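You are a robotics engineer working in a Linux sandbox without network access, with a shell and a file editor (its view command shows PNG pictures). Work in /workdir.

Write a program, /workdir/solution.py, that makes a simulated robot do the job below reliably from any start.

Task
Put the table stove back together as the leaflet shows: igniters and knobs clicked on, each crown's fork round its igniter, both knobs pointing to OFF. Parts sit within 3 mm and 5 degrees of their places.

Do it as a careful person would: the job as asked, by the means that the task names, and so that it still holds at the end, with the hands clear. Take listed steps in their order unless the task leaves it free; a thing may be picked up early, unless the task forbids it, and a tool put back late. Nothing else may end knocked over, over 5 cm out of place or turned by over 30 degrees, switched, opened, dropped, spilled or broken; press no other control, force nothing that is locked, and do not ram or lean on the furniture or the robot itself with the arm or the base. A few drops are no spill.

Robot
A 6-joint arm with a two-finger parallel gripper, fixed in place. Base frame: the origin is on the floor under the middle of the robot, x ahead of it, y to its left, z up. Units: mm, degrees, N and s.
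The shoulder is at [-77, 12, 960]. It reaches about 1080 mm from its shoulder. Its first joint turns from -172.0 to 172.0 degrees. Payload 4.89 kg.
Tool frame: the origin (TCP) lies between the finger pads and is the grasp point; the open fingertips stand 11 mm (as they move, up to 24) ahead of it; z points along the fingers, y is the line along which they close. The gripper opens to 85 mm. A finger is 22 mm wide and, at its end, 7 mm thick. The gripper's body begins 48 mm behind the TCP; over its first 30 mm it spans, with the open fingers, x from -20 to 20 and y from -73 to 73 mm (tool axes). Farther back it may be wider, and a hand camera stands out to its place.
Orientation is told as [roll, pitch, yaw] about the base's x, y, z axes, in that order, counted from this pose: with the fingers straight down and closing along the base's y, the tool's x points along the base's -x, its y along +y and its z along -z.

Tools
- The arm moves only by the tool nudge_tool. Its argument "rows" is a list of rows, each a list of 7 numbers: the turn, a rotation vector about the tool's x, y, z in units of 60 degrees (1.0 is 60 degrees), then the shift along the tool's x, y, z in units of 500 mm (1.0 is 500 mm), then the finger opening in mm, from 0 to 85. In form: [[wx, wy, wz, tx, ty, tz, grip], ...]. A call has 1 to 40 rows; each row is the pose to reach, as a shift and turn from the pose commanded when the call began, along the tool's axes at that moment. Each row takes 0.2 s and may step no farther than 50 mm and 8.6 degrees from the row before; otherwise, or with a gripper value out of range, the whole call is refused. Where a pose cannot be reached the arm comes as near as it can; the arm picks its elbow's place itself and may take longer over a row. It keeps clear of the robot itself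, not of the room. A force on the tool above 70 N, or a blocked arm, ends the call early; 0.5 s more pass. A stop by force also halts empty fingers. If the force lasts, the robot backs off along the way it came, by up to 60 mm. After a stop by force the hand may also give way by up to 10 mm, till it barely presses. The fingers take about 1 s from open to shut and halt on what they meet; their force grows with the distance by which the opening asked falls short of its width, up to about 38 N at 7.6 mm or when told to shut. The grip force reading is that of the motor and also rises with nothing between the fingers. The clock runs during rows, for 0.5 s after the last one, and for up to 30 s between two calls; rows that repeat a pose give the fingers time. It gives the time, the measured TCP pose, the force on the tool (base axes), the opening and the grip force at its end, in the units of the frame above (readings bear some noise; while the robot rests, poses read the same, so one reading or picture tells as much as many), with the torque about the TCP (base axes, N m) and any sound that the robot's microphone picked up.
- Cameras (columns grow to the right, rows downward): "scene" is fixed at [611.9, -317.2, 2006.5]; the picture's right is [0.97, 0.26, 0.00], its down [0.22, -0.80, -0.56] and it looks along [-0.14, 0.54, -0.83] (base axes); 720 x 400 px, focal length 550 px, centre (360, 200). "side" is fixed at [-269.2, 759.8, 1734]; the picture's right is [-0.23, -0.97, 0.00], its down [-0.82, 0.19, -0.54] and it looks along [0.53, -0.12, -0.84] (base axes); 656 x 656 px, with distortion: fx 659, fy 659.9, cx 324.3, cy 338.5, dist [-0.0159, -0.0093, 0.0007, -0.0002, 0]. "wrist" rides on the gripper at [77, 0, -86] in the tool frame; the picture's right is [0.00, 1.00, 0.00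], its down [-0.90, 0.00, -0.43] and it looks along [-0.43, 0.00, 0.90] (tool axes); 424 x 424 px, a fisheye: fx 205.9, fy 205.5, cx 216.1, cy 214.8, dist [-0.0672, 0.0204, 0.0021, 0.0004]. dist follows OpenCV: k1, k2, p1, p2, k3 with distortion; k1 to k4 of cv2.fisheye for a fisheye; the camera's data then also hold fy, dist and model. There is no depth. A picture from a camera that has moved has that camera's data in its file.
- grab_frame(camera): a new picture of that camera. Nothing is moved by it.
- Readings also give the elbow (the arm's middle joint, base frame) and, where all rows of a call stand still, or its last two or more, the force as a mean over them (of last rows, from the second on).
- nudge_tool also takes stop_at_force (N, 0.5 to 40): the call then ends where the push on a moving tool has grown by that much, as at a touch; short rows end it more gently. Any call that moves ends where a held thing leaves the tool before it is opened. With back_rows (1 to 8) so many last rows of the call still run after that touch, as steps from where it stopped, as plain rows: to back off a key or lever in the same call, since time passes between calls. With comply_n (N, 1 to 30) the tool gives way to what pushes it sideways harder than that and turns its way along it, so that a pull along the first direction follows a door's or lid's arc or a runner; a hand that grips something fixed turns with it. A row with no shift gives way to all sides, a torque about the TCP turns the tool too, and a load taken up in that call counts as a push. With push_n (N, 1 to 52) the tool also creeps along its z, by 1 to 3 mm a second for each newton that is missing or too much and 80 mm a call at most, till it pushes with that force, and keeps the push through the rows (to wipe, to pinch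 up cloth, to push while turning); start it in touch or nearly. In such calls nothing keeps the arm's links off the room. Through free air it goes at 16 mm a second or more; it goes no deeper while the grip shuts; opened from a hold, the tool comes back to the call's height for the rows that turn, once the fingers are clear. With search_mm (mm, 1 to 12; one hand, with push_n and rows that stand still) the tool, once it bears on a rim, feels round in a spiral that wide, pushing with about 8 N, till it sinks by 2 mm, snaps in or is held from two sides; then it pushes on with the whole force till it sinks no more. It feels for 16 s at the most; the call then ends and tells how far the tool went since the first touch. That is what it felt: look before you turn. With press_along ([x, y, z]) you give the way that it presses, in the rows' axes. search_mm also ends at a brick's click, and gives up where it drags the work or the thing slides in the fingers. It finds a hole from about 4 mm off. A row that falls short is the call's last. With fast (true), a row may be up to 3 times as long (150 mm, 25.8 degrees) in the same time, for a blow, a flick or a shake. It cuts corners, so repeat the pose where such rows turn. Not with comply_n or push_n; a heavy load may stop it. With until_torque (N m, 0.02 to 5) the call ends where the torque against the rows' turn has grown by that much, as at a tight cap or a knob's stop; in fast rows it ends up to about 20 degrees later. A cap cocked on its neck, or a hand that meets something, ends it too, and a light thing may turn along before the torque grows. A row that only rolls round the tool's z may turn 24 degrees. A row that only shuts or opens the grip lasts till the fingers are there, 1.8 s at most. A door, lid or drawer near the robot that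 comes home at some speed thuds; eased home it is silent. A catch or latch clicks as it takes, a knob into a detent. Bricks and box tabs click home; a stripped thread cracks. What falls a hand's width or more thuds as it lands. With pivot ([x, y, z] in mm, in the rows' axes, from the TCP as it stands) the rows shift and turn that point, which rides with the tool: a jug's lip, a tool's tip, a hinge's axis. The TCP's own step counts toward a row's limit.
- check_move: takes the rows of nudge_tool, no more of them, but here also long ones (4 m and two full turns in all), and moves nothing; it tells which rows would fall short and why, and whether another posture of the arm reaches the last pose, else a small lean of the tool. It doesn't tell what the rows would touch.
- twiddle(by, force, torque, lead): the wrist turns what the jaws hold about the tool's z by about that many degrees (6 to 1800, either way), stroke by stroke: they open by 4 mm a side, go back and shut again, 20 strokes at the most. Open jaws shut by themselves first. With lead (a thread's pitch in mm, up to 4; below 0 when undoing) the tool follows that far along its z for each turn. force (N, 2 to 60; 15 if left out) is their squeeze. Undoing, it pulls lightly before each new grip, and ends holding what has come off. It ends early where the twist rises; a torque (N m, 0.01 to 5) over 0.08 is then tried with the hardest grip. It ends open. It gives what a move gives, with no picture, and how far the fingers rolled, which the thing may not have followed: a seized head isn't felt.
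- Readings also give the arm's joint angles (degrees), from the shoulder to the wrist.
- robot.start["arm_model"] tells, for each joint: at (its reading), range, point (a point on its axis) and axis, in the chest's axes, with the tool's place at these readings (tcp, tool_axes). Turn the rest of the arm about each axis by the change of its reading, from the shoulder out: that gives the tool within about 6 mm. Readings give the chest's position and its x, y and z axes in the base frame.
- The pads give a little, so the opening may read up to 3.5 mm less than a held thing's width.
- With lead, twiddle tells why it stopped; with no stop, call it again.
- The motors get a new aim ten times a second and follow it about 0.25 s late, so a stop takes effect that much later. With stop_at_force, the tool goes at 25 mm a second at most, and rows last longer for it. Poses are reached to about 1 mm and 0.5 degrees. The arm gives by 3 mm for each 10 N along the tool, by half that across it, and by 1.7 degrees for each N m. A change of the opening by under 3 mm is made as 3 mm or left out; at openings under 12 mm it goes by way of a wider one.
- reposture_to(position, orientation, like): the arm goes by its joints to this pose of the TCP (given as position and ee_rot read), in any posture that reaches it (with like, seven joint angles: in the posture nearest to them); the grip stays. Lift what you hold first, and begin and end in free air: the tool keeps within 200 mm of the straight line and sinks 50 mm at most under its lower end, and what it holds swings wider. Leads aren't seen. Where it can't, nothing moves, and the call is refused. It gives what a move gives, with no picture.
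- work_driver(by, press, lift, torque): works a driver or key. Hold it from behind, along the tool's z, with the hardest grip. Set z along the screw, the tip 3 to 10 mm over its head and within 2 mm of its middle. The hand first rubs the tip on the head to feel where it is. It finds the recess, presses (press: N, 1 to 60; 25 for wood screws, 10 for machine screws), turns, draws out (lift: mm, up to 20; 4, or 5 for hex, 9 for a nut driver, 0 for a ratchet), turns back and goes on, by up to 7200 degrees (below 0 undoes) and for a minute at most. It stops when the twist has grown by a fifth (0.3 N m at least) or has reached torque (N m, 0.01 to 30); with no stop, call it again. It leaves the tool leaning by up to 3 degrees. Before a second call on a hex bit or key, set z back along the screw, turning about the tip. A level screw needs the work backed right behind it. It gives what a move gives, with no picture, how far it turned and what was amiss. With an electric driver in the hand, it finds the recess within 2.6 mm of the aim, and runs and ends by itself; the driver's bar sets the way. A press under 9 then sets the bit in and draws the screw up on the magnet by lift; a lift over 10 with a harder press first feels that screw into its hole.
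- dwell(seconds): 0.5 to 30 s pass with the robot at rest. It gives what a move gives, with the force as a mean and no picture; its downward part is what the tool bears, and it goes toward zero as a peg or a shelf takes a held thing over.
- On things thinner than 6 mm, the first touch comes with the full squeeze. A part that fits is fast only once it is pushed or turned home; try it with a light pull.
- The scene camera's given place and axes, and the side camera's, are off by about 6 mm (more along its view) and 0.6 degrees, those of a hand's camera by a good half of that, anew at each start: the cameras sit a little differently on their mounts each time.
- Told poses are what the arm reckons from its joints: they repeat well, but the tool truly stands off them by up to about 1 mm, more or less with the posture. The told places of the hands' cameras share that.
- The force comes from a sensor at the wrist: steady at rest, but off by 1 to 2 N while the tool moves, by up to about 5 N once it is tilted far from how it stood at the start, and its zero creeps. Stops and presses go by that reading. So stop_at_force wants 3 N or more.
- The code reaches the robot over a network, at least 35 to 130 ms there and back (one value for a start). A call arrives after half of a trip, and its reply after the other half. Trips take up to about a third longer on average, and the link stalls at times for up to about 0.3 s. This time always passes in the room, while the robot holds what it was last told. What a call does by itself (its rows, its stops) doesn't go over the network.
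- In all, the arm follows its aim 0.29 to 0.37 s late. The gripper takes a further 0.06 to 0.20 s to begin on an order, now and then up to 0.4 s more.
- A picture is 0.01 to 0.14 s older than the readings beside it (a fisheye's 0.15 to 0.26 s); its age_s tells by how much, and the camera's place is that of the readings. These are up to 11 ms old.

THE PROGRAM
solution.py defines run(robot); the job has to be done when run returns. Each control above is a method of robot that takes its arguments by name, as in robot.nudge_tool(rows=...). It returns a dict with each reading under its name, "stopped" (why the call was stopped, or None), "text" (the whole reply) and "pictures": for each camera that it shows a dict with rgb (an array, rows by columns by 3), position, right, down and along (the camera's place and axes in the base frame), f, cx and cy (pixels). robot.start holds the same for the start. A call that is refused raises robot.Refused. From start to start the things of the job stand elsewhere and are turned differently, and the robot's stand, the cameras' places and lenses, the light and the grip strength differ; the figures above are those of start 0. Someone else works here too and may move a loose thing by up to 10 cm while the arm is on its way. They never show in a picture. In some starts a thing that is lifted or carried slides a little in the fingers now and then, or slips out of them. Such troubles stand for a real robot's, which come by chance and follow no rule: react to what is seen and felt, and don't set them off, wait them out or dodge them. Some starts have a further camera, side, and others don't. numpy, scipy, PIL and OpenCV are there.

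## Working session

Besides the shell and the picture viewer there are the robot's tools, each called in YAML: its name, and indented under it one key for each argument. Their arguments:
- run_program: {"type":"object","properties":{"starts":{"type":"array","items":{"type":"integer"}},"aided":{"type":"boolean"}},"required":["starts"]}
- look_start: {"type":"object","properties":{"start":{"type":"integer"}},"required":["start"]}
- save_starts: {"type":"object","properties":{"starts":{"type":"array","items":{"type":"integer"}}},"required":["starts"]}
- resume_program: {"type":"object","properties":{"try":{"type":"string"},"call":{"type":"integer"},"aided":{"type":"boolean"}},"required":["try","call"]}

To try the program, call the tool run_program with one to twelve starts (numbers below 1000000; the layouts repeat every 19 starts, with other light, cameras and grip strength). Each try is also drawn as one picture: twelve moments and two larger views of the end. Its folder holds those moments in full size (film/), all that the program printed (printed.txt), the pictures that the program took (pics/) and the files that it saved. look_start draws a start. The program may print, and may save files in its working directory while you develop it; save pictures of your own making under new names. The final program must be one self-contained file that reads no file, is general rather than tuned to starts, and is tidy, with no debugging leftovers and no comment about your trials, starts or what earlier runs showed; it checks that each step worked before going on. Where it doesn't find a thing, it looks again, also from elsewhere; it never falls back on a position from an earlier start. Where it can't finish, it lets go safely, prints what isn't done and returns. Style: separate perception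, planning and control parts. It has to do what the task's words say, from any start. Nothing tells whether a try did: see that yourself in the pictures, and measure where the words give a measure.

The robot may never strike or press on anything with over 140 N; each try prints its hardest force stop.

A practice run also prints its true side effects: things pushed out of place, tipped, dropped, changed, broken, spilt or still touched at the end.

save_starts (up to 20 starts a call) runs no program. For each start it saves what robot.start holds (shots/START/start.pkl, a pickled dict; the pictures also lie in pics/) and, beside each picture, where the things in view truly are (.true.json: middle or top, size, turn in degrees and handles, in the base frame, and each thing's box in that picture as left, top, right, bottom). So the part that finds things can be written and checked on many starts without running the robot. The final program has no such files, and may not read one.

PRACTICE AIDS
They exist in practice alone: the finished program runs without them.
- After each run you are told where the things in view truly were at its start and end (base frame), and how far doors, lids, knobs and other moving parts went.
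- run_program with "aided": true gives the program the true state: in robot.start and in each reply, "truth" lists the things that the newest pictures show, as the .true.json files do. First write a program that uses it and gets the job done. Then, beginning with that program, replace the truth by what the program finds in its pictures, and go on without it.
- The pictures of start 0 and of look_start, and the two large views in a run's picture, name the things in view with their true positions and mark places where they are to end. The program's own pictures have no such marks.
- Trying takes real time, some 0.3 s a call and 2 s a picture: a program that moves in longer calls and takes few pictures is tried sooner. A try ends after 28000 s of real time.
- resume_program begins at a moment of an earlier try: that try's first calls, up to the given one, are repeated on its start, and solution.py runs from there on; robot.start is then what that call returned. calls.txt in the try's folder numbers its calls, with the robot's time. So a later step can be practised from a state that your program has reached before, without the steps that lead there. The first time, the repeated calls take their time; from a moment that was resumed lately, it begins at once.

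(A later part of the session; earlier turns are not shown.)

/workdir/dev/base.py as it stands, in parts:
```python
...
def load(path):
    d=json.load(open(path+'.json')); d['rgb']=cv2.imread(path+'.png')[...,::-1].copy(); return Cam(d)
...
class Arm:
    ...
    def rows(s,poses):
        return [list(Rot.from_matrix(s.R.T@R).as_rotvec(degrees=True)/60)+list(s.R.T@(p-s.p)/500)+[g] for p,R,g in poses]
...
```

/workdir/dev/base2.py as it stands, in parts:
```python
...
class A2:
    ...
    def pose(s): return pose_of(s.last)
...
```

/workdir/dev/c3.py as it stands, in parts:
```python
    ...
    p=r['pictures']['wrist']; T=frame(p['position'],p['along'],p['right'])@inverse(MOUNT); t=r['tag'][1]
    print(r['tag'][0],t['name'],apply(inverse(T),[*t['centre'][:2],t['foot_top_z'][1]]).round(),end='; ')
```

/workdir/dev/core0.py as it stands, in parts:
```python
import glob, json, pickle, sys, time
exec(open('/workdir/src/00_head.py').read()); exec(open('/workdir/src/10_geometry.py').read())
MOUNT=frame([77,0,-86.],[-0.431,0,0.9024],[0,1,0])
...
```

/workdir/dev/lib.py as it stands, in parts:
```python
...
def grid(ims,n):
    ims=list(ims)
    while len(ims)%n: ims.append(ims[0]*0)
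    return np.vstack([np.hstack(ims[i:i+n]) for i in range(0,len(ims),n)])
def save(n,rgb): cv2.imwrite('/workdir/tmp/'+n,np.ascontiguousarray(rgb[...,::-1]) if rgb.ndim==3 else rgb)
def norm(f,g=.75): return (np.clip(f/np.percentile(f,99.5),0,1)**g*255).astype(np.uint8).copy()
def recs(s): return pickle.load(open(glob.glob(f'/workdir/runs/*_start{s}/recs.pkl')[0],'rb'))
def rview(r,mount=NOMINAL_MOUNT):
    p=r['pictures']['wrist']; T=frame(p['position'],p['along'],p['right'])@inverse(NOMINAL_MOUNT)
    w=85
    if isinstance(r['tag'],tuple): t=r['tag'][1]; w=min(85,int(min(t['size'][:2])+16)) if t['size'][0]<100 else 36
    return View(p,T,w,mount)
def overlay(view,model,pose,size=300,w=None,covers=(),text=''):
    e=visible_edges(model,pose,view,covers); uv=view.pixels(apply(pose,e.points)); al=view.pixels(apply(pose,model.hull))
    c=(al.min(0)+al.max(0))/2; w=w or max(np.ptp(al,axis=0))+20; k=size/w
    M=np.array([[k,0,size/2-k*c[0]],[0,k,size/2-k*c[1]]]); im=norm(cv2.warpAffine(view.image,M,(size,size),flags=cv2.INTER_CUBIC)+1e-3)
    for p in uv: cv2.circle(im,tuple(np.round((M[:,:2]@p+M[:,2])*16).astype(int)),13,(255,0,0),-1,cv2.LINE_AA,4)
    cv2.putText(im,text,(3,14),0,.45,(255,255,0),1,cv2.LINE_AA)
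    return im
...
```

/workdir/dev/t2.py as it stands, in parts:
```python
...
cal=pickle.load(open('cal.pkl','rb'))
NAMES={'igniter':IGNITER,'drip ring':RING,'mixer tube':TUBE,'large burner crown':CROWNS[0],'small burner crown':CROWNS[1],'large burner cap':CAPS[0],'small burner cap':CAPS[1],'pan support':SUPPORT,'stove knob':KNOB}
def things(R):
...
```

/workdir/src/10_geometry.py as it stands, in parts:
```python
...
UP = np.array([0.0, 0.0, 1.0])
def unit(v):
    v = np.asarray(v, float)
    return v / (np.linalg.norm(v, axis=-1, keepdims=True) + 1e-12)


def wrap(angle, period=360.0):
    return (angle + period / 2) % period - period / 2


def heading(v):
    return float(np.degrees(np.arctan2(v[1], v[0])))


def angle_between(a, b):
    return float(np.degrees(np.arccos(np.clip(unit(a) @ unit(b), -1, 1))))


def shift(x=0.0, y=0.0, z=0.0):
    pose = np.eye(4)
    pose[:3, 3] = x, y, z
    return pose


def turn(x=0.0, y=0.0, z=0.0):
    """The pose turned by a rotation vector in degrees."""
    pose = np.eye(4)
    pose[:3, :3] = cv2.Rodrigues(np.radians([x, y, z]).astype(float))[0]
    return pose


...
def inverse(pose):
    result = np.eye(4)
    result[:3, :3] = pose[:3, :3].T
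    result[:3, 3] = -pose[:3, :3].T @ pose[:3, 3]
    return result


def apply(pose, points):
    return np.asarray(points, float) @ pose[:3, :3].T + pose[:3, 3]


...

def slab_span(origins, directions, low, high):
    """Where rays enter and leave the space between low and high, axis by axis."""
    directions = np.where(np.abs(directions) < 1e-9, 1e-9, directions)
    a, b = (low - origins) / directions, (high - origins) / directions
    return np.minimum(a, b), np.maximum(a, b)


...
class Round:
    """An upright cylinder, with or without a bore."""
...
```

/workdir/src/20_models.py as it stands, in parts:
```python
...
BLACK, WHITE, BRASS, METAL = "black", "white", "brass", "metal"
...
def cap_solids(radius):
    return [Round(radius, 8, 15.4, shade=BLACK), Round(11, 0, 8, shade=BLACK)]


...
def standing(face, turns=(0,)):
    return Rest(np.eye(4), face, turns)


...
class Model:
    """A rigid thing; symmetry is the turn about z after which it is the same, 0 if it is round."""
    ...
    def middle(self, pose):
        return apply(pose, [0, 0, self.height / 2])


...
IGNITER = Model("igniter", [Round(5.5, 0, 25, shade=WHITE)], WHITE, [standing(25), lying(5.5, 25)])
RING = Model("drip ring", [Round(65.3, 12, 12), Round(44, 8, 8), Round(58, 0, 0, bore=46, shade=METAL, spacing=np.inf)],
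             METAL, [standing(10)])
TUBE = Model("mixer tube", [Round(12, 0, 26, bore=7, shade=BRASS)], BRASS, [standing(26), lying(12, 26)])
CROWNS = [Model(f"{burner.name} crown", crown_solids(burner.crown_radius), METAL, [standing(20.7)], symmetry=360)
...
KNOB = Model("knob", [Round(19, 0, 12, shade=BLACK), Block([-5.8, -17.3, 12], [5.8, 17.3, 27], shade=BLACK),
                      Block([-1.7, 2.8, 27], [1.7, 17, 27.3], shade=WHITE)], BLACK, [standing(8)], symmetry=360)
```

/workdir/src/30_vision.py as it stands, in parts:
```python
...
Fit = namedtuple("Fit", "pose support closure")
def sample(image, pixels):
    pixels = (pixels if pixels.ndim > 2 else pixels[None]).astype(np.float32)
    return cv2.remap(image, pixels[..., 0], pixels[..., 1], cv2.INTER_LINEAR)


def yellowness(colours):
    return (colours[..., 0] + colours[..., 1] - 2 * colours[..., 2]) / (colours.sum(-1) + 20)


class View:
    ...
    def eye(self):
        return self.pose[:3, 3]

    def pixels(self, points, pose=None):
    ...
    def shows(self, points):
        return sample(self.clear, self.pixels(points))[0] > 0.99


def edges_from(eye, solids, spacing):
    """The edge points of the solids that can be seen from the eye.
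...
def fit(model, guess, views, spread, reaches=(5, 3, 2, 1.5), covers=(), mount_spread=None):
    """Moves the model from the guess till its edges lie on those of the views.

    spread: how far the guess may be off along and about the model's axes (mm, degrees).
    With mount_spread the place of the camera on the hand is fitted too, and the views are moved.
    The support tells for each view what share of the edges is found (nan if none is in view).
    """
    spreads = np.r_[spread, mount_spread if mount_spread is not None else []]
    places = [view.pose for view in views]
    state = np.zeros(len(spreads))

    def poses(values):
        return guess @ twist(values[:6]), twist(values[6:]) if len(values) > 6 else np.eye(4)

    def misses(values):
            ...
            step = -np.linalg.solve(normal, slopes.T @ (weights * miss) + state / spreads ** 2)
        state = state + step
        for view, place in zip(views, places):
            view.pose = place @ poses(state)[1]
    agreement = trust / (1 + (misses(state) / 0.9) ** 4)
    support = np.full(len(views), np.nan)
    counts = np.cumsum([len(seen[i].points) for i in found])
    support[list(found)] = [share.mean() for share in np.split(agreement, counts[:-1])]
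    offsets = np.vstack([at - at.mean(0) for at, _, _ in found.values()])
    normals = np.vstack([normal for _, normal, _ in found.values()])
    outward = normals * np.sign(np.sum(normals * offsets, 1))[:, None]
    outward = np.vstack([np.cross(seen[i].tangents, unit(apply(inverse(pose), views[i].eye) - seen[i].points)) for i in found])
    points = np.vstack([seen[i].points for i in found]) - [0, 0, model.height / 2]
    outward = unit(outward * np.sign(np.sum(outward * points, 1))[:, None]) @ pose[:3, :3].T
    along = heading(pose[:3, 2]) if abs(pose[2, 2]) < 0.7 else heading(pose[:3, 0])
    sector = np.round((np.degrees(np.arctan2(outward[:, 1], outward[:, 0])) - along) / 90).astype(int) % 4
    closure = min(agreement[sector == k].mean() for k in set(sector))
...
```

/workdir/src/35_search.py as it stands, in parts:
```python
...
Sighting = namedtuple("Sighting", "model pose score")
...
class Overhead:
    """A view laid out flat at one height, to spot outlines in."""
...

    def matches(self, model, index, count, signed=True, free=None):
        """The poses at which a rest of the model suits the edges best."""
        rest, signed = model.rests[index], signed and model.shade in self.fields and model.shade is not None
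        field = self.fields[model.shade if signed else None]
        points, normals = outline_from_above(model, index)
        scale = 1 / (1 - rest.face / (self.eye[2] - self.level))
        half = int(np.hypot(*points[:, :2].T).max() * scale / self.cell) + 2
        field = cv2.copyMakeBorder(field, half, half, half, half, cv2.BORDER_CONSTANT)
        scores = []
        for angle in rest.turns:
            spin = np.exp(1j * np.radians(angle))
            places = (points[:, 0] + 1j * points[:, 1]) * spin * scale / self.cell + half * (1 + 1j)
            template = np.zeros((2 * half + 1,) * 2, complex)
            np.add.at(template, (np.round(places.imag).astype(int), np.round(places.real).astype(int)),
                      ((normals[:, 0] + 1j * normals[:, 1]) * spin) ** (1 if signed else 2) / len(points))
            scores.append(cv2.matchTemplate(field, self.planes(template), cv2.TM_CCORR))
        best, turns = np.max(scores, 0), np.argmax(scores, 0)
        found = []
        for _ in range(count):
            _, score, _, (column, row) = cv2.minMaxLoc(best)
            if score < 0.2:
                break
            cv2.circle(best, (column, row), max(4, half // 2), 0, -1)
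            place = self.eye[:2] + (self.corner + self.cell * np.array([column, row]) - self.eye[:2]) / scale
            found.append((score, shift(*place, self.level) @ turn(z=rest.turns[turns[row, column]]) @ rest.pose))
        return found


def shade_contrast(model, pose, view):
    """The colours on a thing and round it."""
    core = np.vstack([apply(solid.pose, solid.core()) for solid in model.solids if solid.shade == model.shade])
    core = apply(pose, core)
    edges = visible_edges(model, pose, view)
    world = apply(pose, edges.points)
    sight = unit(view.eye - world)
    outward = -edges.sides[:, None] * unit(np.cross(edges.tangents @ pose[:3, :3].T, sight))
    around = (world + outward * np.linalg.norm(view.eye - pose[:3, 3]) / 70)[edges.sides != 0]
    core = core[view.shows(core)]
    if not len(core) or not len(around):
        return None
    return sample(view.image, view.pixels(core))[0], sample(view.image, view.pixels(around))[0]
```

```bash
cd /workdir; python3 - <<'E'
import re
s=open('src/30_vision.py').read()
i=s.index('    offsets = np.vstack([at - at.mean(0)')
s=s[:i]+'''    pose, sides = poses(state)[0], []
    for i in found:
        across = np.cross(seen[i].tangents, unit(apply(inverse(pose), views[i].eye) - seen[i].points))
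        outward = across * np.sign(np.sum(across * (seen[i].points - [0, 0, model.height / 2]), 1))[:, None]
        outward = outward @ pose[:3, :3].T
        ahead = heading(pose[:3, 2] if is_lying(pose) else pose[:3, 0])
        sides += list(np.round((np.degrees(np.arctan2(outward[:, 1], outward[:, 0])) - ahead) / 90).astype(int) % 4)
    return Fit(pose, support, min(agreement[np.equal(sides, side)].mean() for side in set(sides)))
'''
s=s.replace('''    The support tells for each view what share of the edges is found (nan if none is in view).
''','''    The support tells for each view what share of the edges is found (nan if none is in view),
    the closure the same for the side of the thing on which the fewest are found.
''')
open('src/30_vision.py','w').write(s)
s=open('src/10_geometry.py').read()
s=s.replace('''def slab_span(''','''def tilt_of(pose):
    return angle_between(pose[:3, 2], UP)


def is_lying(pose):
    return 45 < tilt_of(pose) < 135


def slab_span(''',1)
open('src/10_geometry.py','w').write(s)
E
cd dev; cat > t8.py <<'E'
__name__='x'; exec(open('t2.py').read())
def merit(f): return np.nan_to_num(np.nanmean(f.support)*.65+f.closure*.35)
def about_middle(M,pose,T): return pose@shift(z=M.height/2)@T@shift(z=-M.height/2)
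def refine(M,guess,V):
    tilts=[np.eye(4)]+([turn(z=a)@turn(x=18)@turn(z=-a) for a in range(0,360,60)] if M.radius<50 else [])
    best=max((fit(M,about_middle(M,guess,t),V,[4,4,4,8,8,8],(6,4,3,2)) for t in tilts),key=merit)
    if M.symmetry==360:
        c=sorted((fit(M,best.pose@turn(z=a),V,[2,2,2,4,4,6],(3,2)) for a in range(0,360,12)),key=merit)[-3:]
        best=max((fit(M,f.pose,V,[3,3,3,8,8,8],(4,3,2,1.5)) for f in c),key=merit)
    return fit(M,best.pose,V,[3,3,3,8,8,8],(3,2,1.5,1.5))
def examine(M,V,near,radius):
    O=[Overhead(v,near,radius+M.radius,744,1.2) for v in V]; c=[]
    for sc,i,p in sorted([(sc,i,p) for o in O for i in range(len(M.rests)) for sc,p in o.matches(M,i,3)],key=lambda x:-x[0]):
        if not any(np.linalg.norm(M.middle(p)-M.middle(q))<4 and i==j for _,j,q in c): c.append((sc,i,p))
    F=sorted([(fit(M,p,V,[4,4,5,8,8,8],(8,6,4,3,2)),sc) for sc,i,p in c[:8]],key=lambda x:-merit(x[0])-x[1]*.5)
    return sorted([refine(M,f.pose,V) for f,sc in F[:2]],key=merit)[::-1]
if 1:
  ims=[];res={}
  for s in range(19,38):
    R=recs(s); m,S=cal[s]
    for k in range(12,len(R),3):
        t=R[k]['tag'][1]
        if t['name'] not in NAMES: continue
        M=NAMES[t['name']]; V=[rview(r,m) for r in R[k:k+3]]; t0=time.time()
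        now=min([u for u in R[k+1]['truth'] if u['name']==t['name']] or [t],key=lambda u:np.linalg.norm(np.subtract(u['centre'],t['centre'])))
        F=examine(M,V[:2],t['centre'],30)
        if not F: print(s,t['name'],'none'); continue
        f=F[0]; g=fit(M,f.pose,V,[3,3,3,8,8,8],(3,2,1.5,1.5))
        cen=lambda p:apply(p,(M.hull.min(0)+M.hull.max(0))/2)
        res[s,k]=(t['name'],f.pose,g.pose,now)
        print(s,k,t['name'][-10:],np.round(cen(f.pose)-now['centre'],1),'tilt',now['tilt'],round(tilt_of(f.pose)),'yaw',round(wrap(heading(f.pose[:3,0])-now['yaw'])) if M.symmetry else '','sup',g.support,round(g.closure,2),'dC %.1f %.1f'%(np.linalg.norm(cen(f.pose)-cen(g.pose)),angle_between(f.pose[:3,2],g.pose[:3,2])),'%.0fs'%(time.time()-t0))
  pickle.dump(res,open('close.pkl','wb'))
E
python3 t8.py 2>&1 | sort -k3,4 -s | cut -c1-120
```

```text
19 24 an support [ 0.2 -1.2  1. ] tilt 4 3 yaw 90 sup [0.86 0.89 0.85] 0.83 dC 0.2 0.1 1s
20 24 an support [ 1.2 -0.2  2.6] tilt 5 5 yaw 90 sup [0.83 0.88 0.86] 0.84 dC 0.2 0.1 1s
21 12 an support [0.7 0.5 1.7] tilt 0 0 yaw 90 sup [0.72 0.74 0.72] 0.56 dC 0.3 0.1 1s
27 12 an support [-0.5  0.   1.5] tilt 0 0 yaw 90 sup [0.73 0.76 0.71] 0.59 dC 0.1 0.0 1s
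28 24 an support [0.2 0.2 1.1] tilt 3 3 yaw 90 sup [0.84 0.87 0.82] 0.78 dC 0.3 0.1 1s
29 21 an support [ 0.3 -0.   3.3] tilt 4 4 yaw 0 sup [0.75 0.87 0.8 ] 0.71 dC 0.9 0.4 1s
32 12 an support [-0.5  1.6  2.9] tilt 0 0 yaw 90 sup [0.7  0.72 0.67] 0.56 dC 0.4 0.1 1s
32 24 an support [0.6 1.7 2.3] tilt 0 0 yaw 179 sup [0.83 0.79 0.72] 0.65 dC 0.3 0.1 1s
35 24 an support [ 0.9 -1.3  0.8] tilt 4 3 yaw 90 sup [0.88 0.43 0.78] 0.56 dC 1.4 0.8 1s
19 21 burner cap [ 0.2 -0.3 -1.6] tilt 0 3 yaw  sup [0.87 0.9  0.76] 0.68 dC 0.3 1.3 0s
20 18 burner cap [ 0.8  0.3 -1.5] tilt 5 6 yaw  sup [0.86 0.89 0.77] 0.79 dC 0.2 0.2 0s
21 21 burner cap [-0.1 -0.4 -1.7] tilt 0 2 yaw  sup [0.92 0.95 0.86] 0.87 dC 0.4 1.0 0s
22 18 burner cap [ 0.8  0.1 -2.3] tilt 0 2 yaw  sup [0.94 0.86 0.93] 0.89 dC 0.7 1.6 0s
24 18 burner cap [-0.7  0.7 -2.2] tilt 0 4 yaw  sup [0.84 0.91 0.71] 0.57 dC 0.4 2.2 0s
25 18 burner cap [-1.1 -1.2 -1.9] tilt 0 3 yaw  sup [0.8  0.75 0.75] 0.67 dC 0.4 1.5 0s
26 18 burner cap [ 1.3 -0.6 -1.8] tilt 0 2 yaw  sup [0.85 0.74 0.79] 0.71 dC 0.5 1.3 0s
26 21 burner cap [ 2.1 -0.8 -1.1] tilt 27 29 yaw  sup [0.9  0.82 0.79] 0.79 dC 0.5 1.0 0s
27 21 burner cap [-0.7  0.1 -2.2] tilt 23 23 yaw  sup [0.87 0.81 0.77] 0.65 dC 0.5 0.7 0s
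37 21 burner cap [ 0.5 -1.  -2.4] tilt 27 28 yaw  sup [0.9 0.8 0.8] 0.8 dC 0.4 0.6 0s
21 24 drip ring [ 0.4 -0.4 -1.7] tilt 0 0 yaw  sup [0.75 0.8  0.86] 0.72 dC 0.6 0.4 0s
22 24 drip ring [2.4 1.  0.5] tilt 0 4 yaw  sup [0.67 0.57 0.61] 0.55 dC 0.8 1.0 0s
23 12 drip ring [-0.6  0.8 -1.8] tilt 0 2 yaw  sup [0.52 0.51 0.77] 0.46 dC 1.0 0.9 0s
24 24 drip ring [-0.9 -0.5 -0.7] tilt 0 2 yaw  sup [0.73 0.77 0.64] 0.6 dC 0.3 0.4 0s
26 12 drip ring [ 1.9  1.4 -1.3] tilt 0 1 yaw  sup [0.68 0.52 0.77] 0.55 dC 0.9 1.0 0s
30 24 drip ring [ 0.1 -0.7 -1.7] tilt 0 0 yaw  sup [0.69 0.8  0.8 ] 0.69 dC 0.3 0.2 0s
33 12 drip ring [-1.7  1.1 -1.4] tilt 0 4 yaw  sup [0.61 0.43 0.74] 0.46 dC 1.7 3.1 0s
36 12 drip ring [-0.7  0.6 -1.8] tilt 0 4 yaw  sup [0.64 0.47 0.82] 0.58 dC 1.7 3.3 0s
37 12 drip ring [ 0.8  0.6 -1. ] tilt 0 2 yaw  sup [0.65 0.55 0.81] 0.58 dC 0.9 1.3 0s
19 15 igniter [ 1.   1.  -1.6] tilt 90 97 yaw  sup [0.64 0.67 0.87] 0.6 dC 2.1 7.1 0s
20 21 igniter [ 1.5  0.1 -0.5] tilt 0 2 yaw  sup [0.76 0.66 0.61] 0.5 dC 0.3 0.3 0s
22 21 igniter [ 1.5 -2.5 -0.3] tilt 90 87 yaw  sup [0.6  0.64 0.87] 0.63 dC 0.8 1.4 0s
23 18 igniter [ 1.3 -1.5  1.3] tilt 67 67 yaw  sup [0.37 0.64 0.66] 0.47 dC 0.6 1.4 0s
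24 12 igniter [ 0.  -2.1  1.1] tilt 90 89 yaw  sup [0.63 0.57 0.66] 0.41 dC 0.4 1.0 0s
25 21 igniter [ 0.9 -1.5  1.2] tilt 90 89 yaw  sup [0.64 0.49 0.62] 0.29 dC 1.0 0.9 0s
26 24 igniter [ 1.7  2.1 -1.2] tilt 90 85 yaw  sup [0.55 0.73 0.87] 0.63 dC 1.0 2.9 0s
27 18 igniter [ 0.7 -2.9  1.3] tilt 90 94 yaw  sup [0.54 0.53 0.68] 0.33 dC 0.6 4.6 0s
27 24 igniter [ 2.1 -2.   0. ] tilt 90 94 yaw  sup [0.61 0.69 0.71] 0.41 dC 0.5 2.1 0s
29 18 igniter [ 0.6 -0.4 -0.8] tilt 0 2 yaw  sup [0.56 0.6  0.69] 0.54 dC 0.1 1.2 0s
31 15 igniter [ 1.5  2.3 -2.7] tilt 90 91 yaw  sup [0.41 0.51 0.6 ] 0.37 dC 2.0 0.4 0s
32 18 igniter [ 1.3 -0.2  1.2] tilt 90 90 yaw  sup [0.73 0.85 0.54] 0.33 dC 0.5 0.3 0s
36 18 igniter [ 0.6 -2.7 -2.6] tilt 90 90 yaw  sup [0.54 0.69 0.7 ] 0.45 dC 0.9 1.3 0s
36 24 igniter [ 2.5 -0.3 -0.9] tilt 90 90 yaw  sup [0.65 0.75 0.69] 0.36 dC 0.7 0.9 0s
21 18 igniter [-0.  -2.5 -0.2] tilt 90 90 yaw  sup [0.62 0.69 0.65] 0.49 dC 0.7 2.1 0s
30 15 igniter [-0.1 -0.9 -0.9] tilt 0 4 yaw  sup [0.51 0.58 0.65] 0.41 dC 1.0 4.4 0s
35 21 igniter [-0.1  1.3  0.3] tilt 90 87 yaw  sup [0.63 0.79 0.76] 0.59 dC 1.1 0.9 0s
22 15 igniter [-0.3  1.4  0.2] tilt 90 92 yaw  sup [0.74 0.66 0.67] 0.38 dC 0.7 1.8 0s
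34 18 igniter [-0.3  0.8  0.7] tilt 90 91 yaw  sup [0.66 0.68 0.68] 0.47 dC 0.8 0.8 0s
37 24 igniter [-0.5 -2.7  1.2] tilt 90 99 yaw  sup [0.71 0.71 0.86] 0.66 dC 0.8 10.1 0s
37 18 igniter [-1.  -3.7  1.5] tilt 90 93 yaw  sup [0.45 0.7  0.75] 0.45 dC 0.2 2.9 0s
28 18 igniter [-1.2  0.7  0.1] tilt 90 89 yaw  sup [0.55 0.78 0.71] 0.41 dC 0.3 0.8 0s
21 15 igniter [-1.5  0.5  0. ] tilt 90 92 yaw  sup [0.72 0.59 0.41] 0.32 dC 0.6 0.5 0s
30 18 igniter [-1.8  2.1 -0.8] tilt 63 122 yaw  sup [0.65 0.83 0.79] 0.58 dC 0.2 0.6 0s
33 21 igniter [-1.8 -3.1  0.7] tilt 90 81 yaw  sup [0.52 0.67 0.71] 0.5 dC 0.8 1.7 0s
31 18 igniter [-2.   2.1 -0.4] tilt 90 87 yaw  sup [0.68 0.77 0.82] 0.64 dC 1.0 0.8 0s
32 15 igniter [-2.  -0.4  2.1] tilt 90 91 yaw  sup [0.48 0.76 0.64] 0.53 dC 0.4 4.4 0s
20 15 igniter [-2.2  0.3  1.6] tilt 90 96 yaw  sup [0.64 0.75 0.85] 0.58 dC 0.4 3.4 0s
19 12 igniter [-2.6 -3.2  1.8] tilt 90 91 yaw  sup [0.38 0.59 0.69] 0.27 dC 0.6 1.1 0s
23 21 igniter [0.4 1.6 1.1] tilt 90 89 yaw  sup [0.68 0.69 0.67] 0.42 dC 0.4 1.1 0s
29 15 igniter [2.  0.6 0.7] tilt 90 85 yaw  sup [0.49 0.64 0.41] 0.22 dC 0.4 1.9 0s
19 18 mixer tube [ 0.9 -1.1  0.3] tilt 0 2 yaw  sup [0.78 0.81 0.73] 0.67 dC 0.5 0.4 0s
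24 15 mixer tube [-0.8  1.2 -0.3] tilt 0 3 yaw  sup [0.73 0.7  0.76] 0.62 dC 0.3 0.3 0s
25 15 mixer tube [-0.6 -0.4 -0.2] tilt 0 2 yaw  sup [0.69 0.65 0.61] 0.56 dC 0.2 0.1 0s
28 12 mixer tube [ 0.4 -0.5 -0.6] tilt 0 2 yaw  sup [0.75 0.65 0.65] 0.62 dC 0.2 0.3 0s
28 21 mixer tube [ 0.5 -0.4 -0.9] tilt 0 2 yaw  sup [0.74 0.73 0.66] 0.64 dC 0.4 0.3 0s
31 24 mixer tube [-0.3  0.8 -0.2] tilt 0 2 yaw  sup [0.8  0.76 0.69] 0.57 dC 0.7 0.9 0s
36 15 mixer tube [ 1.  -0.1 -1.1] tilt 0 3 yaw  sup [0.69 0.62 0.73] 0.56 dC 0.3 0.3 0s
23 24 rner crown [ 0.3  0.5 -0.2] tilt 0 1 yaw 0 sup [0.56 0.51 0.48] 0.48 dC 0.4 0.6 1s
27 15 rner crown [-0.8  0.3  0. ] tilt 0 1 yaw 0 sup [0.58 0.53 0.55] 0.46 dC 0.4 1.7 1s
28 15 rner crown [ 0.3 -0.7  0.2] tilt 0 0 yaw 0 sup [0.51 0.59 0.57] 0.5 dC 0.2 1.0 1s
29 12 rner crown [ 2.4 -0.5  7.4] tilt 0 18 yaw -8 sup [0.56 0.28 0.35] 0.1 dC 0.1 0.8 1s
30 21 rner crown [-0.6 -0.7  0.6] tilt 0 2 yaw 0 sup [0.68 0.55 0.5 ] 0.47 dC 0.4 1.3 1s
31 12 rner crown [10.2  4.5 -0. ] tilt 0 1 yaw 152 sup [0.57 0.46 0.02] 0.24 dC 0.2 0.1 1s
31 21 rner crown [-0.6  0.6 -0.2] tilt 0 1 yaw -1 sup [0.61 0.59 0.57] 0.51 dC 0.3 1.1 1s
33 18 rner crown [-0.2 -1.1  0.6] tilt 0 2 yaw 0 sup [0.61 0.56 0.6 ] 0.54 dC 0.5 1.4 1s
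34 15 rner crown [-0.2 -0.7  1.4] tilt 0 1 yaw 1 sup [0.65 0.59 0.61] 0.44 dC 0.4 1.4 1s
34 24 rner crown [ 0.4 -0.7  0.3] tilt 0 1 yaw 1 sup [0.66 0.67 0.6 ] 0.6 dC 0.1 1.3 1s
35 18 rner crown [ 0.9 -1.1  1. ] tilt 0 1 yaw 0 sup [0.63 0.56 0.62] 0.51 dC 0.5 0.8 1s
36 21 rner crown [ 1.4 -0.2 -0.7] tilt 0 1 yaw 0 sup [0.68 0.58 0.5 ] 0.52 dC 0.2 0.6 1s
37 15 rner crown [-0.2 -1.   0.7] tilt 0 0 yaw 0 sup [0.64 0.66 0.61] 0.55 dC 0.5 1.0 1s
20 12 stove knob [0.7 0.3 1.2] tilt 20 20 yaw 0 sup [0.82 0.88 0.85] 0.71 dC 0.2 0.4 1s
22 12 stove knob [ 0.4 -0.8  0.8] tilt 0 2 yaw 0 sup [0.9  0.89 0.82] 0.7 dC 0.3 0.5 1s
23 15 stove knob [0.8 0.  1. ] tilt 21 20 yaw -4 sup [0.92 0.83 0.85] 0.81 dC 2.1 13.2 1s
24 21 stove knob [-1.   0.4  0.1] tilt 15 16 yaw 2 sup [0.87 0.85 0.83] 0.78 dC 0.5 0.4 1s
25 12 stove knob [-0.7 -1.3  0.2] tilt 24 22 yaw -1 sup [0.92 0.79 0.79] 0.64 dC 0.2 1.3 1s
25 24 stove knob [-0.5 -0.7  0.8] tilt 16 16 yaw 1 sup [0.77 0.82 0.68] 0.63 dC 0.2 1.4 1s
26 15 stove knob [ 1.1 -0.7 -0.6] tilt 0 11 yaw 175 sup [0.7  0.68 0.64] 0.56 dC 0.7 1.7 1s
29 24 stove knob [0.7 0.  1.1] tilt 20 19 yaw -1 sup [0.91 0.94 0.76] 0.67 dC 0.4 0.7 1s
30 12 stove knob [-0.4 -0.3  0.7] tilt 0 1 yaw 1 sup [0.85 0.85 0.84] 0.71 dC 0.2 0.8 1s
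32 21 stove knob [0.9 1.3 0.9] tilt 0 1 yaw -1 sup [0.86 0.86 0.73] 0.59 dC 0.7 0.3 1s
33 15 stove knob [-0.8 -0.7  0.4] tilt 0 1 yaw 0 sup [0.79 0.77 0.83] 0.69 dC 0.3 0.7 1s
33 24 stove knob [-0.8 -0.6  0. ] tilt 20 18 yaw 0 sup [0.84 0.86 0.8 ] 0.69 dC 0.3 0.1 1s
34 12 stove knob [-0.3 -0.3  1. ] tilt 24 24 yaw 0 sup [0.9  0.8  0.87] 0.77 dC 0.4 0.5 1s
34 21 stove knob [ 0.5 -0.3  1.1] tilt 15 14 yaw 0 sup [0.64 0.91 0.79] 0.74 dC 0.2 0.6 1s
35 12 stove knob [ 0.6 -0.7  1.1] tilt 0 2 yaw 1 sup [0.82 0.86 0.84] 0.7 dC 0.2 0.1 1s
35 15 stove knob [ 0.9 -1.   1.1] tilt 0 2 yaw 0 sup [0.7  0.84 0.67] 0.47 dC 0.3 0.5 1s
```

```bash
cd /workdir/dev; grep -E "ring|crown|tube" ../tmp/truth.txt | awk '{print $0}' | grep -vE " 0 \[" ; cat > t9.py <<'E'
__name__='x'; exec(open('t2.py').read())
res=pickle.load(open('close.pkl','rb')); ims=[]
for names,r0,r1,z0,z1 in [(['drip ring'],36,72,-4,18),(['small burner cap'],5,30,-2,20),(['large burner cap'],10,35,-2,20),(['mixer tube'],3,18,-2,30),(['large burner crown'],8,34,-2,26),(['small burner crown'],8,30,-2,26),(['stove knob'],10,24,-2,18)]:
    rr,zz=np.meshgrid(np.arange(r0,r1,.2),np.arange(z1,z0,-.2)); acc=0*rr; n=0
    for (s,k),(name,f,g,t) in res.items():
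        if name not in names or t['tilt'] or (s,k) in((29,12),(31,12)): continue
        R=recs(s); m,S=cal[s]; V=[rview(r,m) for r in R[k:k+3]]; M=NAMES[name]
        c=M.middle(g); P=shift(c[0],c[1],t['foot_top_z'][0]+S[2,3]-800)
        for v in V:
            for a in np.radians(np.arange(0,360,5)):
                p=apply(P,np.dstack([rr*np.cos(a),rr*np.sin(a),zz])); px=v.pixels(p); al=unit(v.pixels(p+[-.1*np.sin(a),.1*np.cos(a),0])-px)
                gx,gy=(sample(sl,px) for sl in v.slopes); e=np.sqrt(((gx*-al[...,1:]+gy*al[...,:1])**2).mean(2))/v.grain
                acc+=e/(e+6)*(sample(v.clear,px)>.99); n+=1
    acc/=n; im=cv2.applyColorMap(((acc-acc.min())/np.ptp(acc)*255).astype(np.uint8),cv2.COLORMAP_TURBO)[...,::-1]; im=cv2.resize(im,None,fx=2.4,fy=2.4,interpolation=cv2.INTER_CUBIC)
    pk=(acc==cv2.dilate(acc,np.ones((9,9))))&(acc>acc.min()+.5*np.ptp(acc)); print(names,n//216,[(round(rr[i,j],1),round(zz[i,j],1),round(acc[i,j],2)) for i,j in zip(*np.nonzero(pk))])
    c=np.zeros((390,440,3),np.uint8); c[:im.shape[0],:im.shape[1]]=im; cv2.putText(c,names[0],(3,380),0,.5,(255,255,255),1); ims.append(c)
save('a.png',grid(ims,4))
E
python3 t9.py | sed 's/np.float64//g; s/[()]//g'
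```

```text
['drip ring'] 9 [65.6, 9.6, 0.45, 43.6, 6.6, 0.42, 61.6, 0.4, 0.37, 44.0, -1.6, 0.34, 45.4, -3.8, 0.33, 64.6, -3.8, 0.34]
['small burner cap'] 4 [22.6, 13.8, 0.61, 23.8, 10.8, 0.63]
['large burner cap'] 2 [29.6, 11.2, 0.56]
['mixer tube'] 7 [9.2, 30.0, 0.54, 6.8, 24.4, 0.66, 12.2, 24.4, 0.57, 9.8, 18.4, 0.52, 13.6, 7.2, 0.45, 3.0, 2.8, 0.42, 11.2, -1.8, 0.41]
['large burner crown'] 4 [29.0, 20.2, 0.5, 12.6, 19.4, 0.71, 10.2, 13.6, 0.53, 9.0, 9.2, 0.5]
['small burner crown'] 7 [23.0, 19.8, 0.54, 12.6, 19.0, 0.72, 10.6, 12.8, 0.5, 9.2, 8.2, 0.44, 18.6, 5.2, 0.43]
['stove knob'] 7 [18.8, 13.0, 0.59, 19.4, 11.2, 0.59, 20.4, 7.8, 0.6]
```

View /workdir/tmp/a.png

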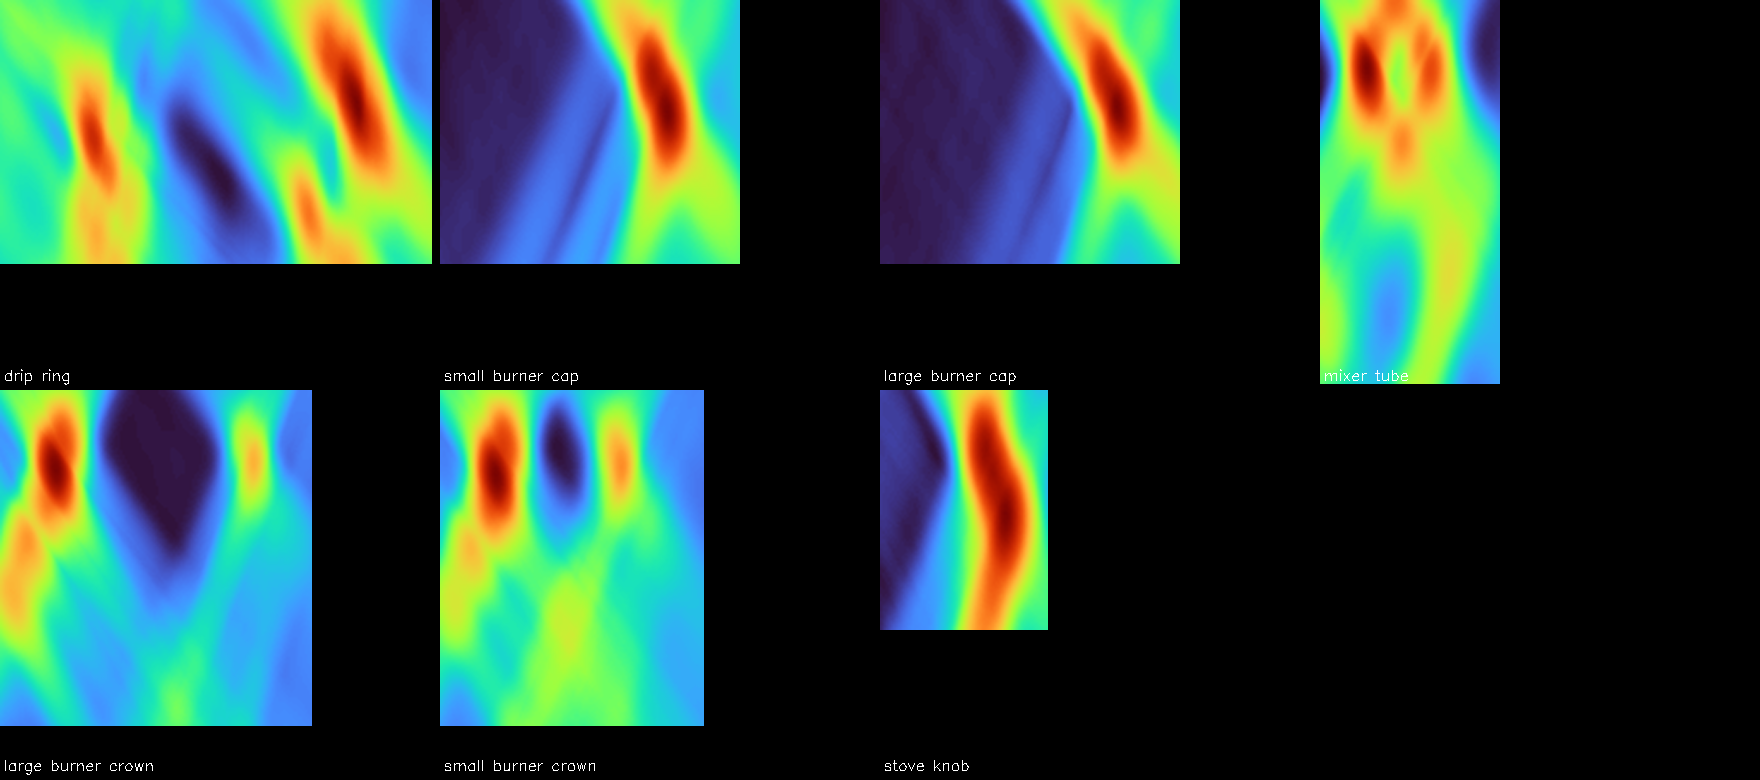

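```bash
cd /workdir/dev; cat > t10.py <<'E'
__name__='x'; exec(open('t2.py').read())
res=pickle.load(open('close.pkl','rb')); ims=[]
for s,k in [(22,24),(33,12),(36,12)]:
    R=recs(s); m,S=cal[s]; V=[rview(r,m) for r in R[k:k+3]]
    ims+=[overlay(V[0],RING,res[s,k][2],330),overlay(V[2],RING,res[s,k][2],330)]
for s,k in [(23,15),(26,15)]:
    R=recs(s); m,S=cal[s]; V=[rview(r,m) for r in R[k:k+3]]
    ims+=[overlay(V[0],KNOB,res[s,k][1],330),overlay(V[1],KNOB,res[s,k][1],330),overlay(V[2],KNOB,res[s,k][2],330)]
save('a.png',grid(ims,6)[:,:])
save('a.png',grid(ims,4))
E
python3 t10.py
```

```text
(no output)
```

View /workdir/tmp/a.png

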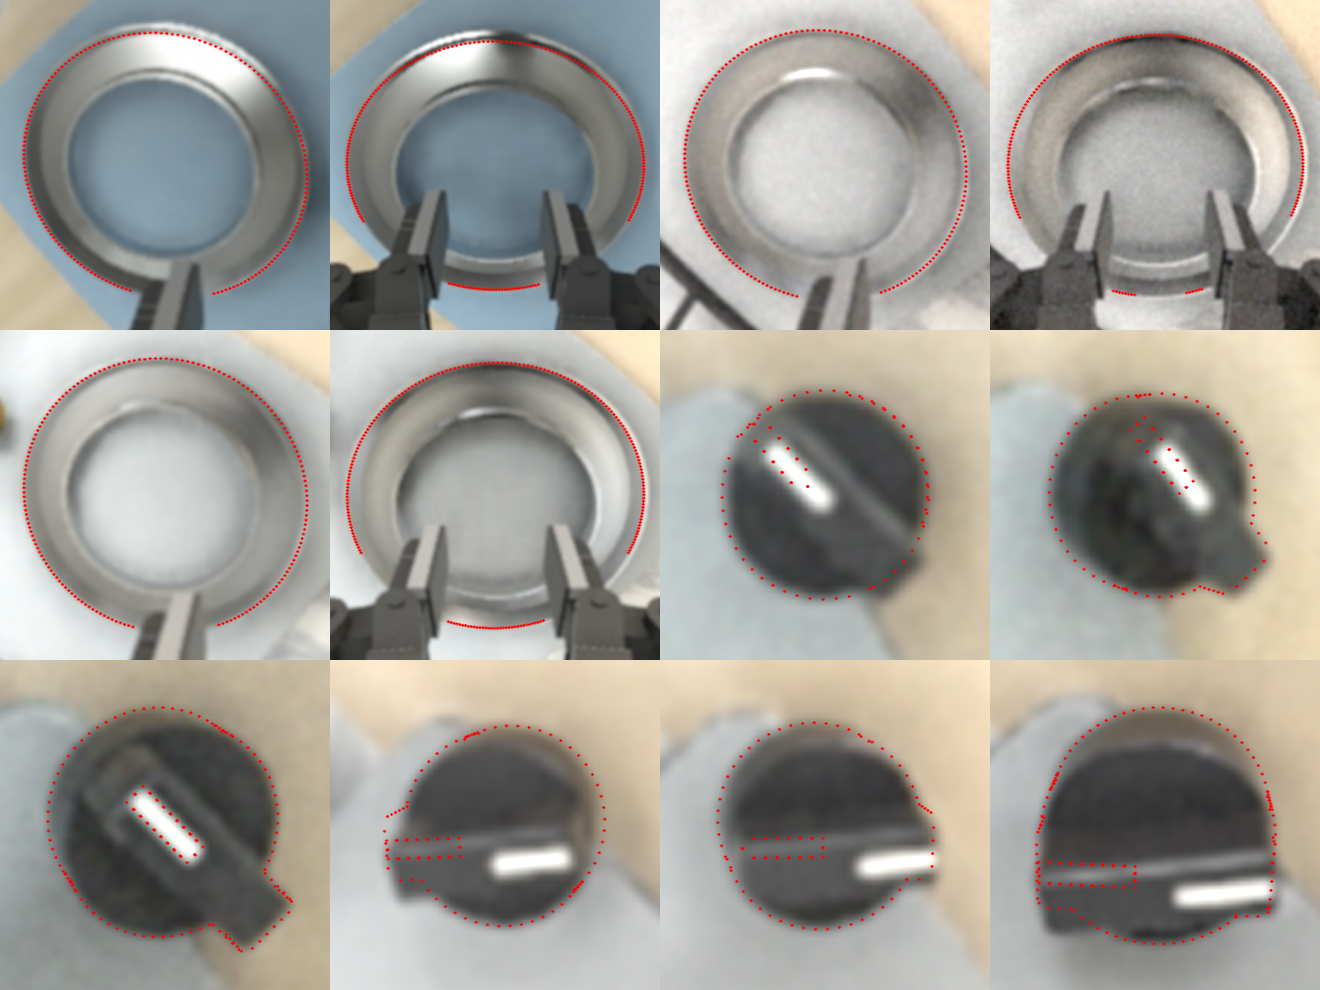

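```bash
cd /workdir; python3 - <<'E'
s=open('src/20_models.py').read()
i=s.index('RING = Model('); j=s.index('TUBE = Model(')
s=s[:i]+'''RING = Model("drip ring", [Round(65.6, 11, 11, bore=62.6), Round(46, 7.7, 7.7, bore=43.7)], METAL, [standing(10)])
'''+s[j:]
s=s.replace("return [Round(radius, 8, 15.4, shade=BLACK), Round(11, 0, 8, shade=BLACK)]","return [Round(radius, 8, 14.4, shade=BLACK), Round(11, 0, 8, shade=BLACK)]")
open('src/20_models.py','w').write(s)
s=open('src/35_search.py').read()
s=s[:s.index('def shade_contrast')]
s=s.replace('def matches(self, model, index, count, signed=True, free=None):','def matches(self, model, index, count):')
s=s.replace('''rest, signed = model.rests[index], signed and model.shade in self.fields and model.shade is not None''','''rest, signed = model.rests[index], model.shade in (BLACK, WHITE, BRASS)''')
s+='''def ramp(value, nought, one):
    return float(np.clip((value - nought) / (one - nought), 0, 1))


def colours_at(points, views):
    return np.vstack([sample(view.image, view.pixels(own))[0][view.shows(own)] for own, view in zip(points, views)])


def shade_merit(model, pose, views):
    """From 0 to 1: how well the colours on a thing and round it suit its model."""
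    if model.shade == METAL:
        return 1.0

    def colours_on(shade):
        core = np.vstack([apply(solid.pose, solid.core()) for solid in model.solids if solid.shade == shade])
        return colours_at([apply(pose, core)] * len(views), views)

    def beside(view):
        eye = apply(inverse(pose), view.eye)
        edges = edges_from(eye, model.solids, 4)
        outward = -edges.sides[:, None] * unit(np.cross(edges.tangents, eye - edges.points))
        return apply(pose, (edges.points + outward * np.linalg.norm(eye) / 70)[edges.sides != 0])

    own, around = colours_on(model.shade), colours_at([beside(view) for view in views], views)
    if not len(own) or not len(around):
        return 0.0
    brightness, yellow = np.median(own.sum(1)) + 1, np.median(yellowness(own))
    contrast = brightness / (np.median(around.sum(1)) + 1)
    if model.shade == BRASS:
        return ramp(yellow, 0.05, 0.17)
    if model.shade == WHITE:
        return ramp(contrast, 0.5, 1.1) * ramp(yellow, 0.25, 0.12)
    mark = colours_on(WHITE) if model is KNOB else []
    return ramp(contrast, 0.9, 0.6) * (ramp(np.median(mark.sum(1)) / brightness, -1, 2.2) if len(mark) else 1)


def sight(model, guess, views, spread, reaches, covers=()):
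    """Fits the model and scores the fit from 0 to 1."""
    result = fit(model, guess, views, spread, reaches, covers)
    if np.isnan(result.support).all():
        return Sighting(model, guess, 0.0)
    edges = 0.6 * np.nanmean(result.support) + 0.4 * result.closure
    return Sighting(model, result.pose, edges * shade_merit(model, result.pose, views))


def best_of(sightings):
    return max(sightings, key=lambda sighting: sighting.score)


def apart(a, b):
    """The level distance between the middles of two sightings."""
    return float(np.linalg.norm((a.model.middle(a.pose) - b.model.middle(b.pose))[:2]))


def proposals(model, overheads, count):
    """Distinct guesses at the model's pose, the likeliest first."""
    found = [Sighting(model, pose, score) for overhead in overheads for index in range(len(model.rests))
             for score, pose in overhead.matches(model, index, count)]
    distinct = []
    for guess in sorted(found, key=lambda sighting: -sighting.score):
        if not any(apart(guess, other) < 4 * overheads[0].cell and is_lying(guess.pose) == is_lying(other.pose)
                   for other in distinct):
            distinct.append(guess)
    return distinct


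def about_middle(model, pose, change):
    return pose @ shift(z=model.height / 2) @ change @ shift(z=-model.height / 2)


def levelled(model, pose, floor):
    """The pose nearest to the given one in which the thing rests flat on the floor."""
    middle = model.middle(pose)
    if is_lying(pose):
        return shift(*middle[:2], floor) @ turn(z=heading(pose[:3, 2])) @ model.rests[-1].pose
    return shift(*middle[:2], floor) @ turn(z=heading(pose[:3, 0]))


def settled(sighting, views, floors, covers=()):
    """The sighting laid flat on one of the floors, unless the views speak against it."""
    model, pose = sighting.model, sighting.pose
    flat = min((levelled(model, pose, floor) for floor in floors),
               key=lambda other: abs(model.middle(other)[2] - model.middle(pose)[2]))
    if abs(model.middle(flat)[2] - model.middle(pose)[2]) > 4 or angle_between(flat[:3, 2], pose[:3, 2]) > 14:
        return sighting
    spread = [0.1, 2, 2, 6, 0.1, 0.1] if is_lying(pose) else [2, 2, 0.1, 0.1, 0.1, 6]
    result = sight(model, flat, views, spread, (3, 2, 1.5, 1.5), covers)
    return result if result.score > sighting.score - 0.07 else sighting


def refined(sighting, views, floors, covers=()):
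    """Tries a thing's tilts and turns in close views, and gives the pose that suits them best."""
    model = sighting.model
    tilts = [np.eye(4)] + [turn(z=angle) @ turn(x=18) @ turn(z=-angle)
                           for angle in range(0, 360, 60) if model.radius < 50]
    best = sighting
    for _ in range(2 if model.symmetry == 360 else 1):
        if model.symmetry == 360:
            best = best_of(sight(model, best.pose @ turn(z=angle), views, [2, 2, 2, 4, 4, 6], (3, 2), covers)
                           for angle in range(0, 360, 12))
        best = best_of(sight(model, about_middle(model, best.pose, tilt), views, [4, 4, 4, 8, 8, 8], (6, 4, 3, 2), covers)
                       for tilt in tilts)
    best = sight(model, best.pose, views, [3, 3, 3, 8, 8, 8], (3, 2, 1.5, 1.5), covers)
    return settled(best, views, floors, covers)
'''
open('src/35_search.py','w').write(s)
E
cd dev; cat > t8.py <<'E'
__name__='x'; exec(open('t2.py').read())
def examine(M,V,near,radius,floors):
    O=[Overhead(v,near,radius+M.radius,744,1.2) for v in V]
    F=sorted([sight(M,g.pose,V,[4,4,5,8,8,8],(8,6,4,3,2)) for g in proposals(M,O,4)[:10]],key=lambda x:-x.score)
    return sorted([refined(f,V,floors) for f in F[:2]],key=lambda x:-x.score),F
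if 1:
  ims=[];res={};rows={}
  for s in range(19,38):
    R=recs(s); m,S=cal[s]; floors=S[2,3]+np.array([-60,-52,0])
    for k in range(12,len(R),3):
        t=R[k]['tag'][1]
        if t['name'] not in NAMES or (s,k)==(31,12): continue
        M=NAMES[t['name']]; V=[rview(r,m) for r in R[k:k+3]]; t0=time.time()
        now=t
        F,A=examine(M,V[:2],t['centre'],120,floors)
        f=F[0]; g=settled(sight(M,f.pose,V,[3,3,3,8,8,8],(3,2,1.5,1.5)),V,floors)
        cen=lambda p:apply(p,(M.hull.min(0)+M.hull.max(0))/2)
        res[s,k]=(t['name'],f.pose,g.pose,now); e=cen(g.pose)-now['centre']; tl=min(tilt_of(g.pose),180-tilt_of(g.pose)); y=wrap(heading(g.pose[:3,0])-now['yaw'],M.symmetry) if M.symmetry else 0
        false=max([a.score for a in A if apart(a,f)>M.radius+8]+[0]); d=np.linalg.norm(cen(f.pose)-cen(g.pose))
        rows.setdefault(M.name,[]).append([*e,tl-now['tilt'],y,f.score,g.score,false,d,time.time()-t0])
        if np.abs(e).max()>(3 if M is IGNITER else 2) or abs(tl-now['tilt'])>3 or abs(y)>2.5 or d>1 or false>f.score-.1: print(s,k,M.name,now['tilt'],np.array(rows[M.name][-1]))
  for n,a in rows.items(): a=np.array(a); print(n,len(a),'mean',a.mean(0)[:5],'sd',a.std(0)[:5],'score',a[:,5].min().round(2),a[:,6].min().round(2),'false',a[:,7].max().round(2),'t',a[:,9].max().round(1))
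  pickle.dump(res,open('close.pkl','wb'))
E
python3 t8.py 2>&1 | cut -c1-170
```

```text
19 12 igniter 90 [ -1.18  -1.48  -2.01 -62.49   0.     0.45   0.43   0.18   2.05   0.52]
20 24 pan support 5 [ 1.33 -0.12  2.6   0.08 -0.45  0.85  0.85  0.    0.2   2.09]
21 24 drip ring 0 [ 0.72 -0.28  3.59  0.05  0.    0.48  0.46  0.    0.55  0.4 ]
22 18 small cap 0 [ 1.06  0.22 -2.64  1.39  0.    0.87  0.91  0.09  2.12  0.49]
22 24 drip ring 0 [ 1.81 -0.07  3.47  0.06  0.    0.47  0.49  0.    0.52  0.57]
23 12 drip ring 0 [0.11 1.69 3.55 0.03 0.   0.34 0.37 0.   0.58 0.52]
24 18 small cap 0 [-0.41  0.76 -2.24  0.51  0.    0.84  0.74  0.    1.74  0.53]
24 24 drip ring 0 [-0.09  1.42  3.49  0.06  0.    0.42  0.43  0.12  0.35  0.53]
26 12 drip ring 0 [0.56 1.97 3.65 0.03 0.   0.44 0.46 0.21 0.49 0.6 ]
26 21 small cap 27 [ 2.21 -0.7  -1.35  0.09  0.    0.85  0.82  0.34  0.46  0.52]
26 24 igniter 90 [ 1.32  1.65  0.85 -0.    0.    0.66  0.7   0.26  2.12  0.55]
27 21 large cap 23 [-0.51  0.05 -2.22 -1.21  0.    0.79  0.74  0.13  0.31  0.55]
27 24 igniter 90 [  1.21   0.71  -1.77 -51.96   0.     0.58   0.55   0.34   0.67   0.54]
29 12 large crown 0 [ 2.54 -0.55  7.4  18.59 -8.13  0.32  0.28  0.14  0.22  2.24]
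29 21 pan support 4 [ 0.3   0.11  2.42 -0.09  0.46  0.83  0.77  0.    0.9   2.08]
30 18 igniter 63 [-1.82  2.   -0.58 -4.4   0.    0.67  0.69  0.14  0.2   0.54]
30 24 drip ring 0 [ 0.13 -0.77  3.43  0.06  0.    0.37  0.41  0.21  0.6   0.47]
31 15 igniter 90 [  2.23   4.06  -3.73 -64.06   0.     0.43   0.38   0.15   0.55   0.52]
32 12 pan support 0 [-0.5   1.39  3.28  0.54 -0.03  0.67  0.64  0.09  0.39  2.22]
33 12 drip ring 0 [-0.28  0.89  3.2   0.04  0.    0.37  0.36  0.18  0.11  0.54]
34 21 knob 15 [ 134.35  -43.83  -13.99  -12.9  -169.37    0.42    0.43    0.24    0.35    2.26]
35 24 pan support 4 [ 0.58 -0.6   1.97 -0.48  0.43  0.66  0.64  0.    1.39  2.28]
36 12 drip ring 0 [0.76 0.55 2.61 0.03 0.   0.38 0.39 0.11 0.54 0.57]
37 12 drip ring 0 [-0.33  0.95  3.53  0.03  0.    0.39  0.41  0.19  0.49  0.52]
37 18 igniter 90 [-0.8  -3.43  0.76 -0.    0.    0.5   0.57  0.11  0.16  0.47]
igniter 31 mean [ 0.09 -0.24  0.3  -5.93  0.  ] sd [ 1.29  1.77  1.17 17.63  0.  ] score 0.36 0.37 false 0.34 t 0.7
mixer tube 7 mean [-0.05 -0.37  0.05  0.02  0.  ] sd [0.64 0.66 0.31 0.   0.  ] score 0.54 0.59 false 0.04 t 0.7
small cap 7 mean [ 0.5  -0.12 -1.47  0.18  0.  ] sd [0.85 0.54 0.75 0.57 0.  ] score 0.84 0.74 false 0.4 t 0.5
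pan support 9 mean [0.31 0.28 1.6  0.01 0.03] sd [0.55 0.85 1.   0.33 0.35] score 0.65 0.64 false 0.09 t 2.4
knob 16 mean [  8.42  -2.82  -0.12  -0.95 -10.46] sd [32.52 10.62  3.63  3.13 41.03] score 0.42 0.43 false 0.3 t 2.8
drip ring 9 mean [0.38 0.7  3.39 0.04 0.  ] sd [0.63 0.88 0.3  0.01 0.  ] score 0.34 0.36 false 0.21 t 0.6
small crown 7 mean [ 0.15 -0.34  0.52  0.02  0.04] sd [0.55 0.57 0.41 0.01 0.38] score 0.51 0.48 false 0.36 t 2.4
large cap 3 mean [-0.26 -0.73 -1.06 -0.38  0.  ] sd [1.09 0.57 0.82 0.59 0.  ] score 0.72 0.69 false 0.16 t 0.6
large crown 5 mean [ 0.46 -0.5   1.97  3.73 -1.54] sd [1.08 0.44 2.73 7.43 3.3 ] score 0.32 0.28 false 0.3 t 2.5
```

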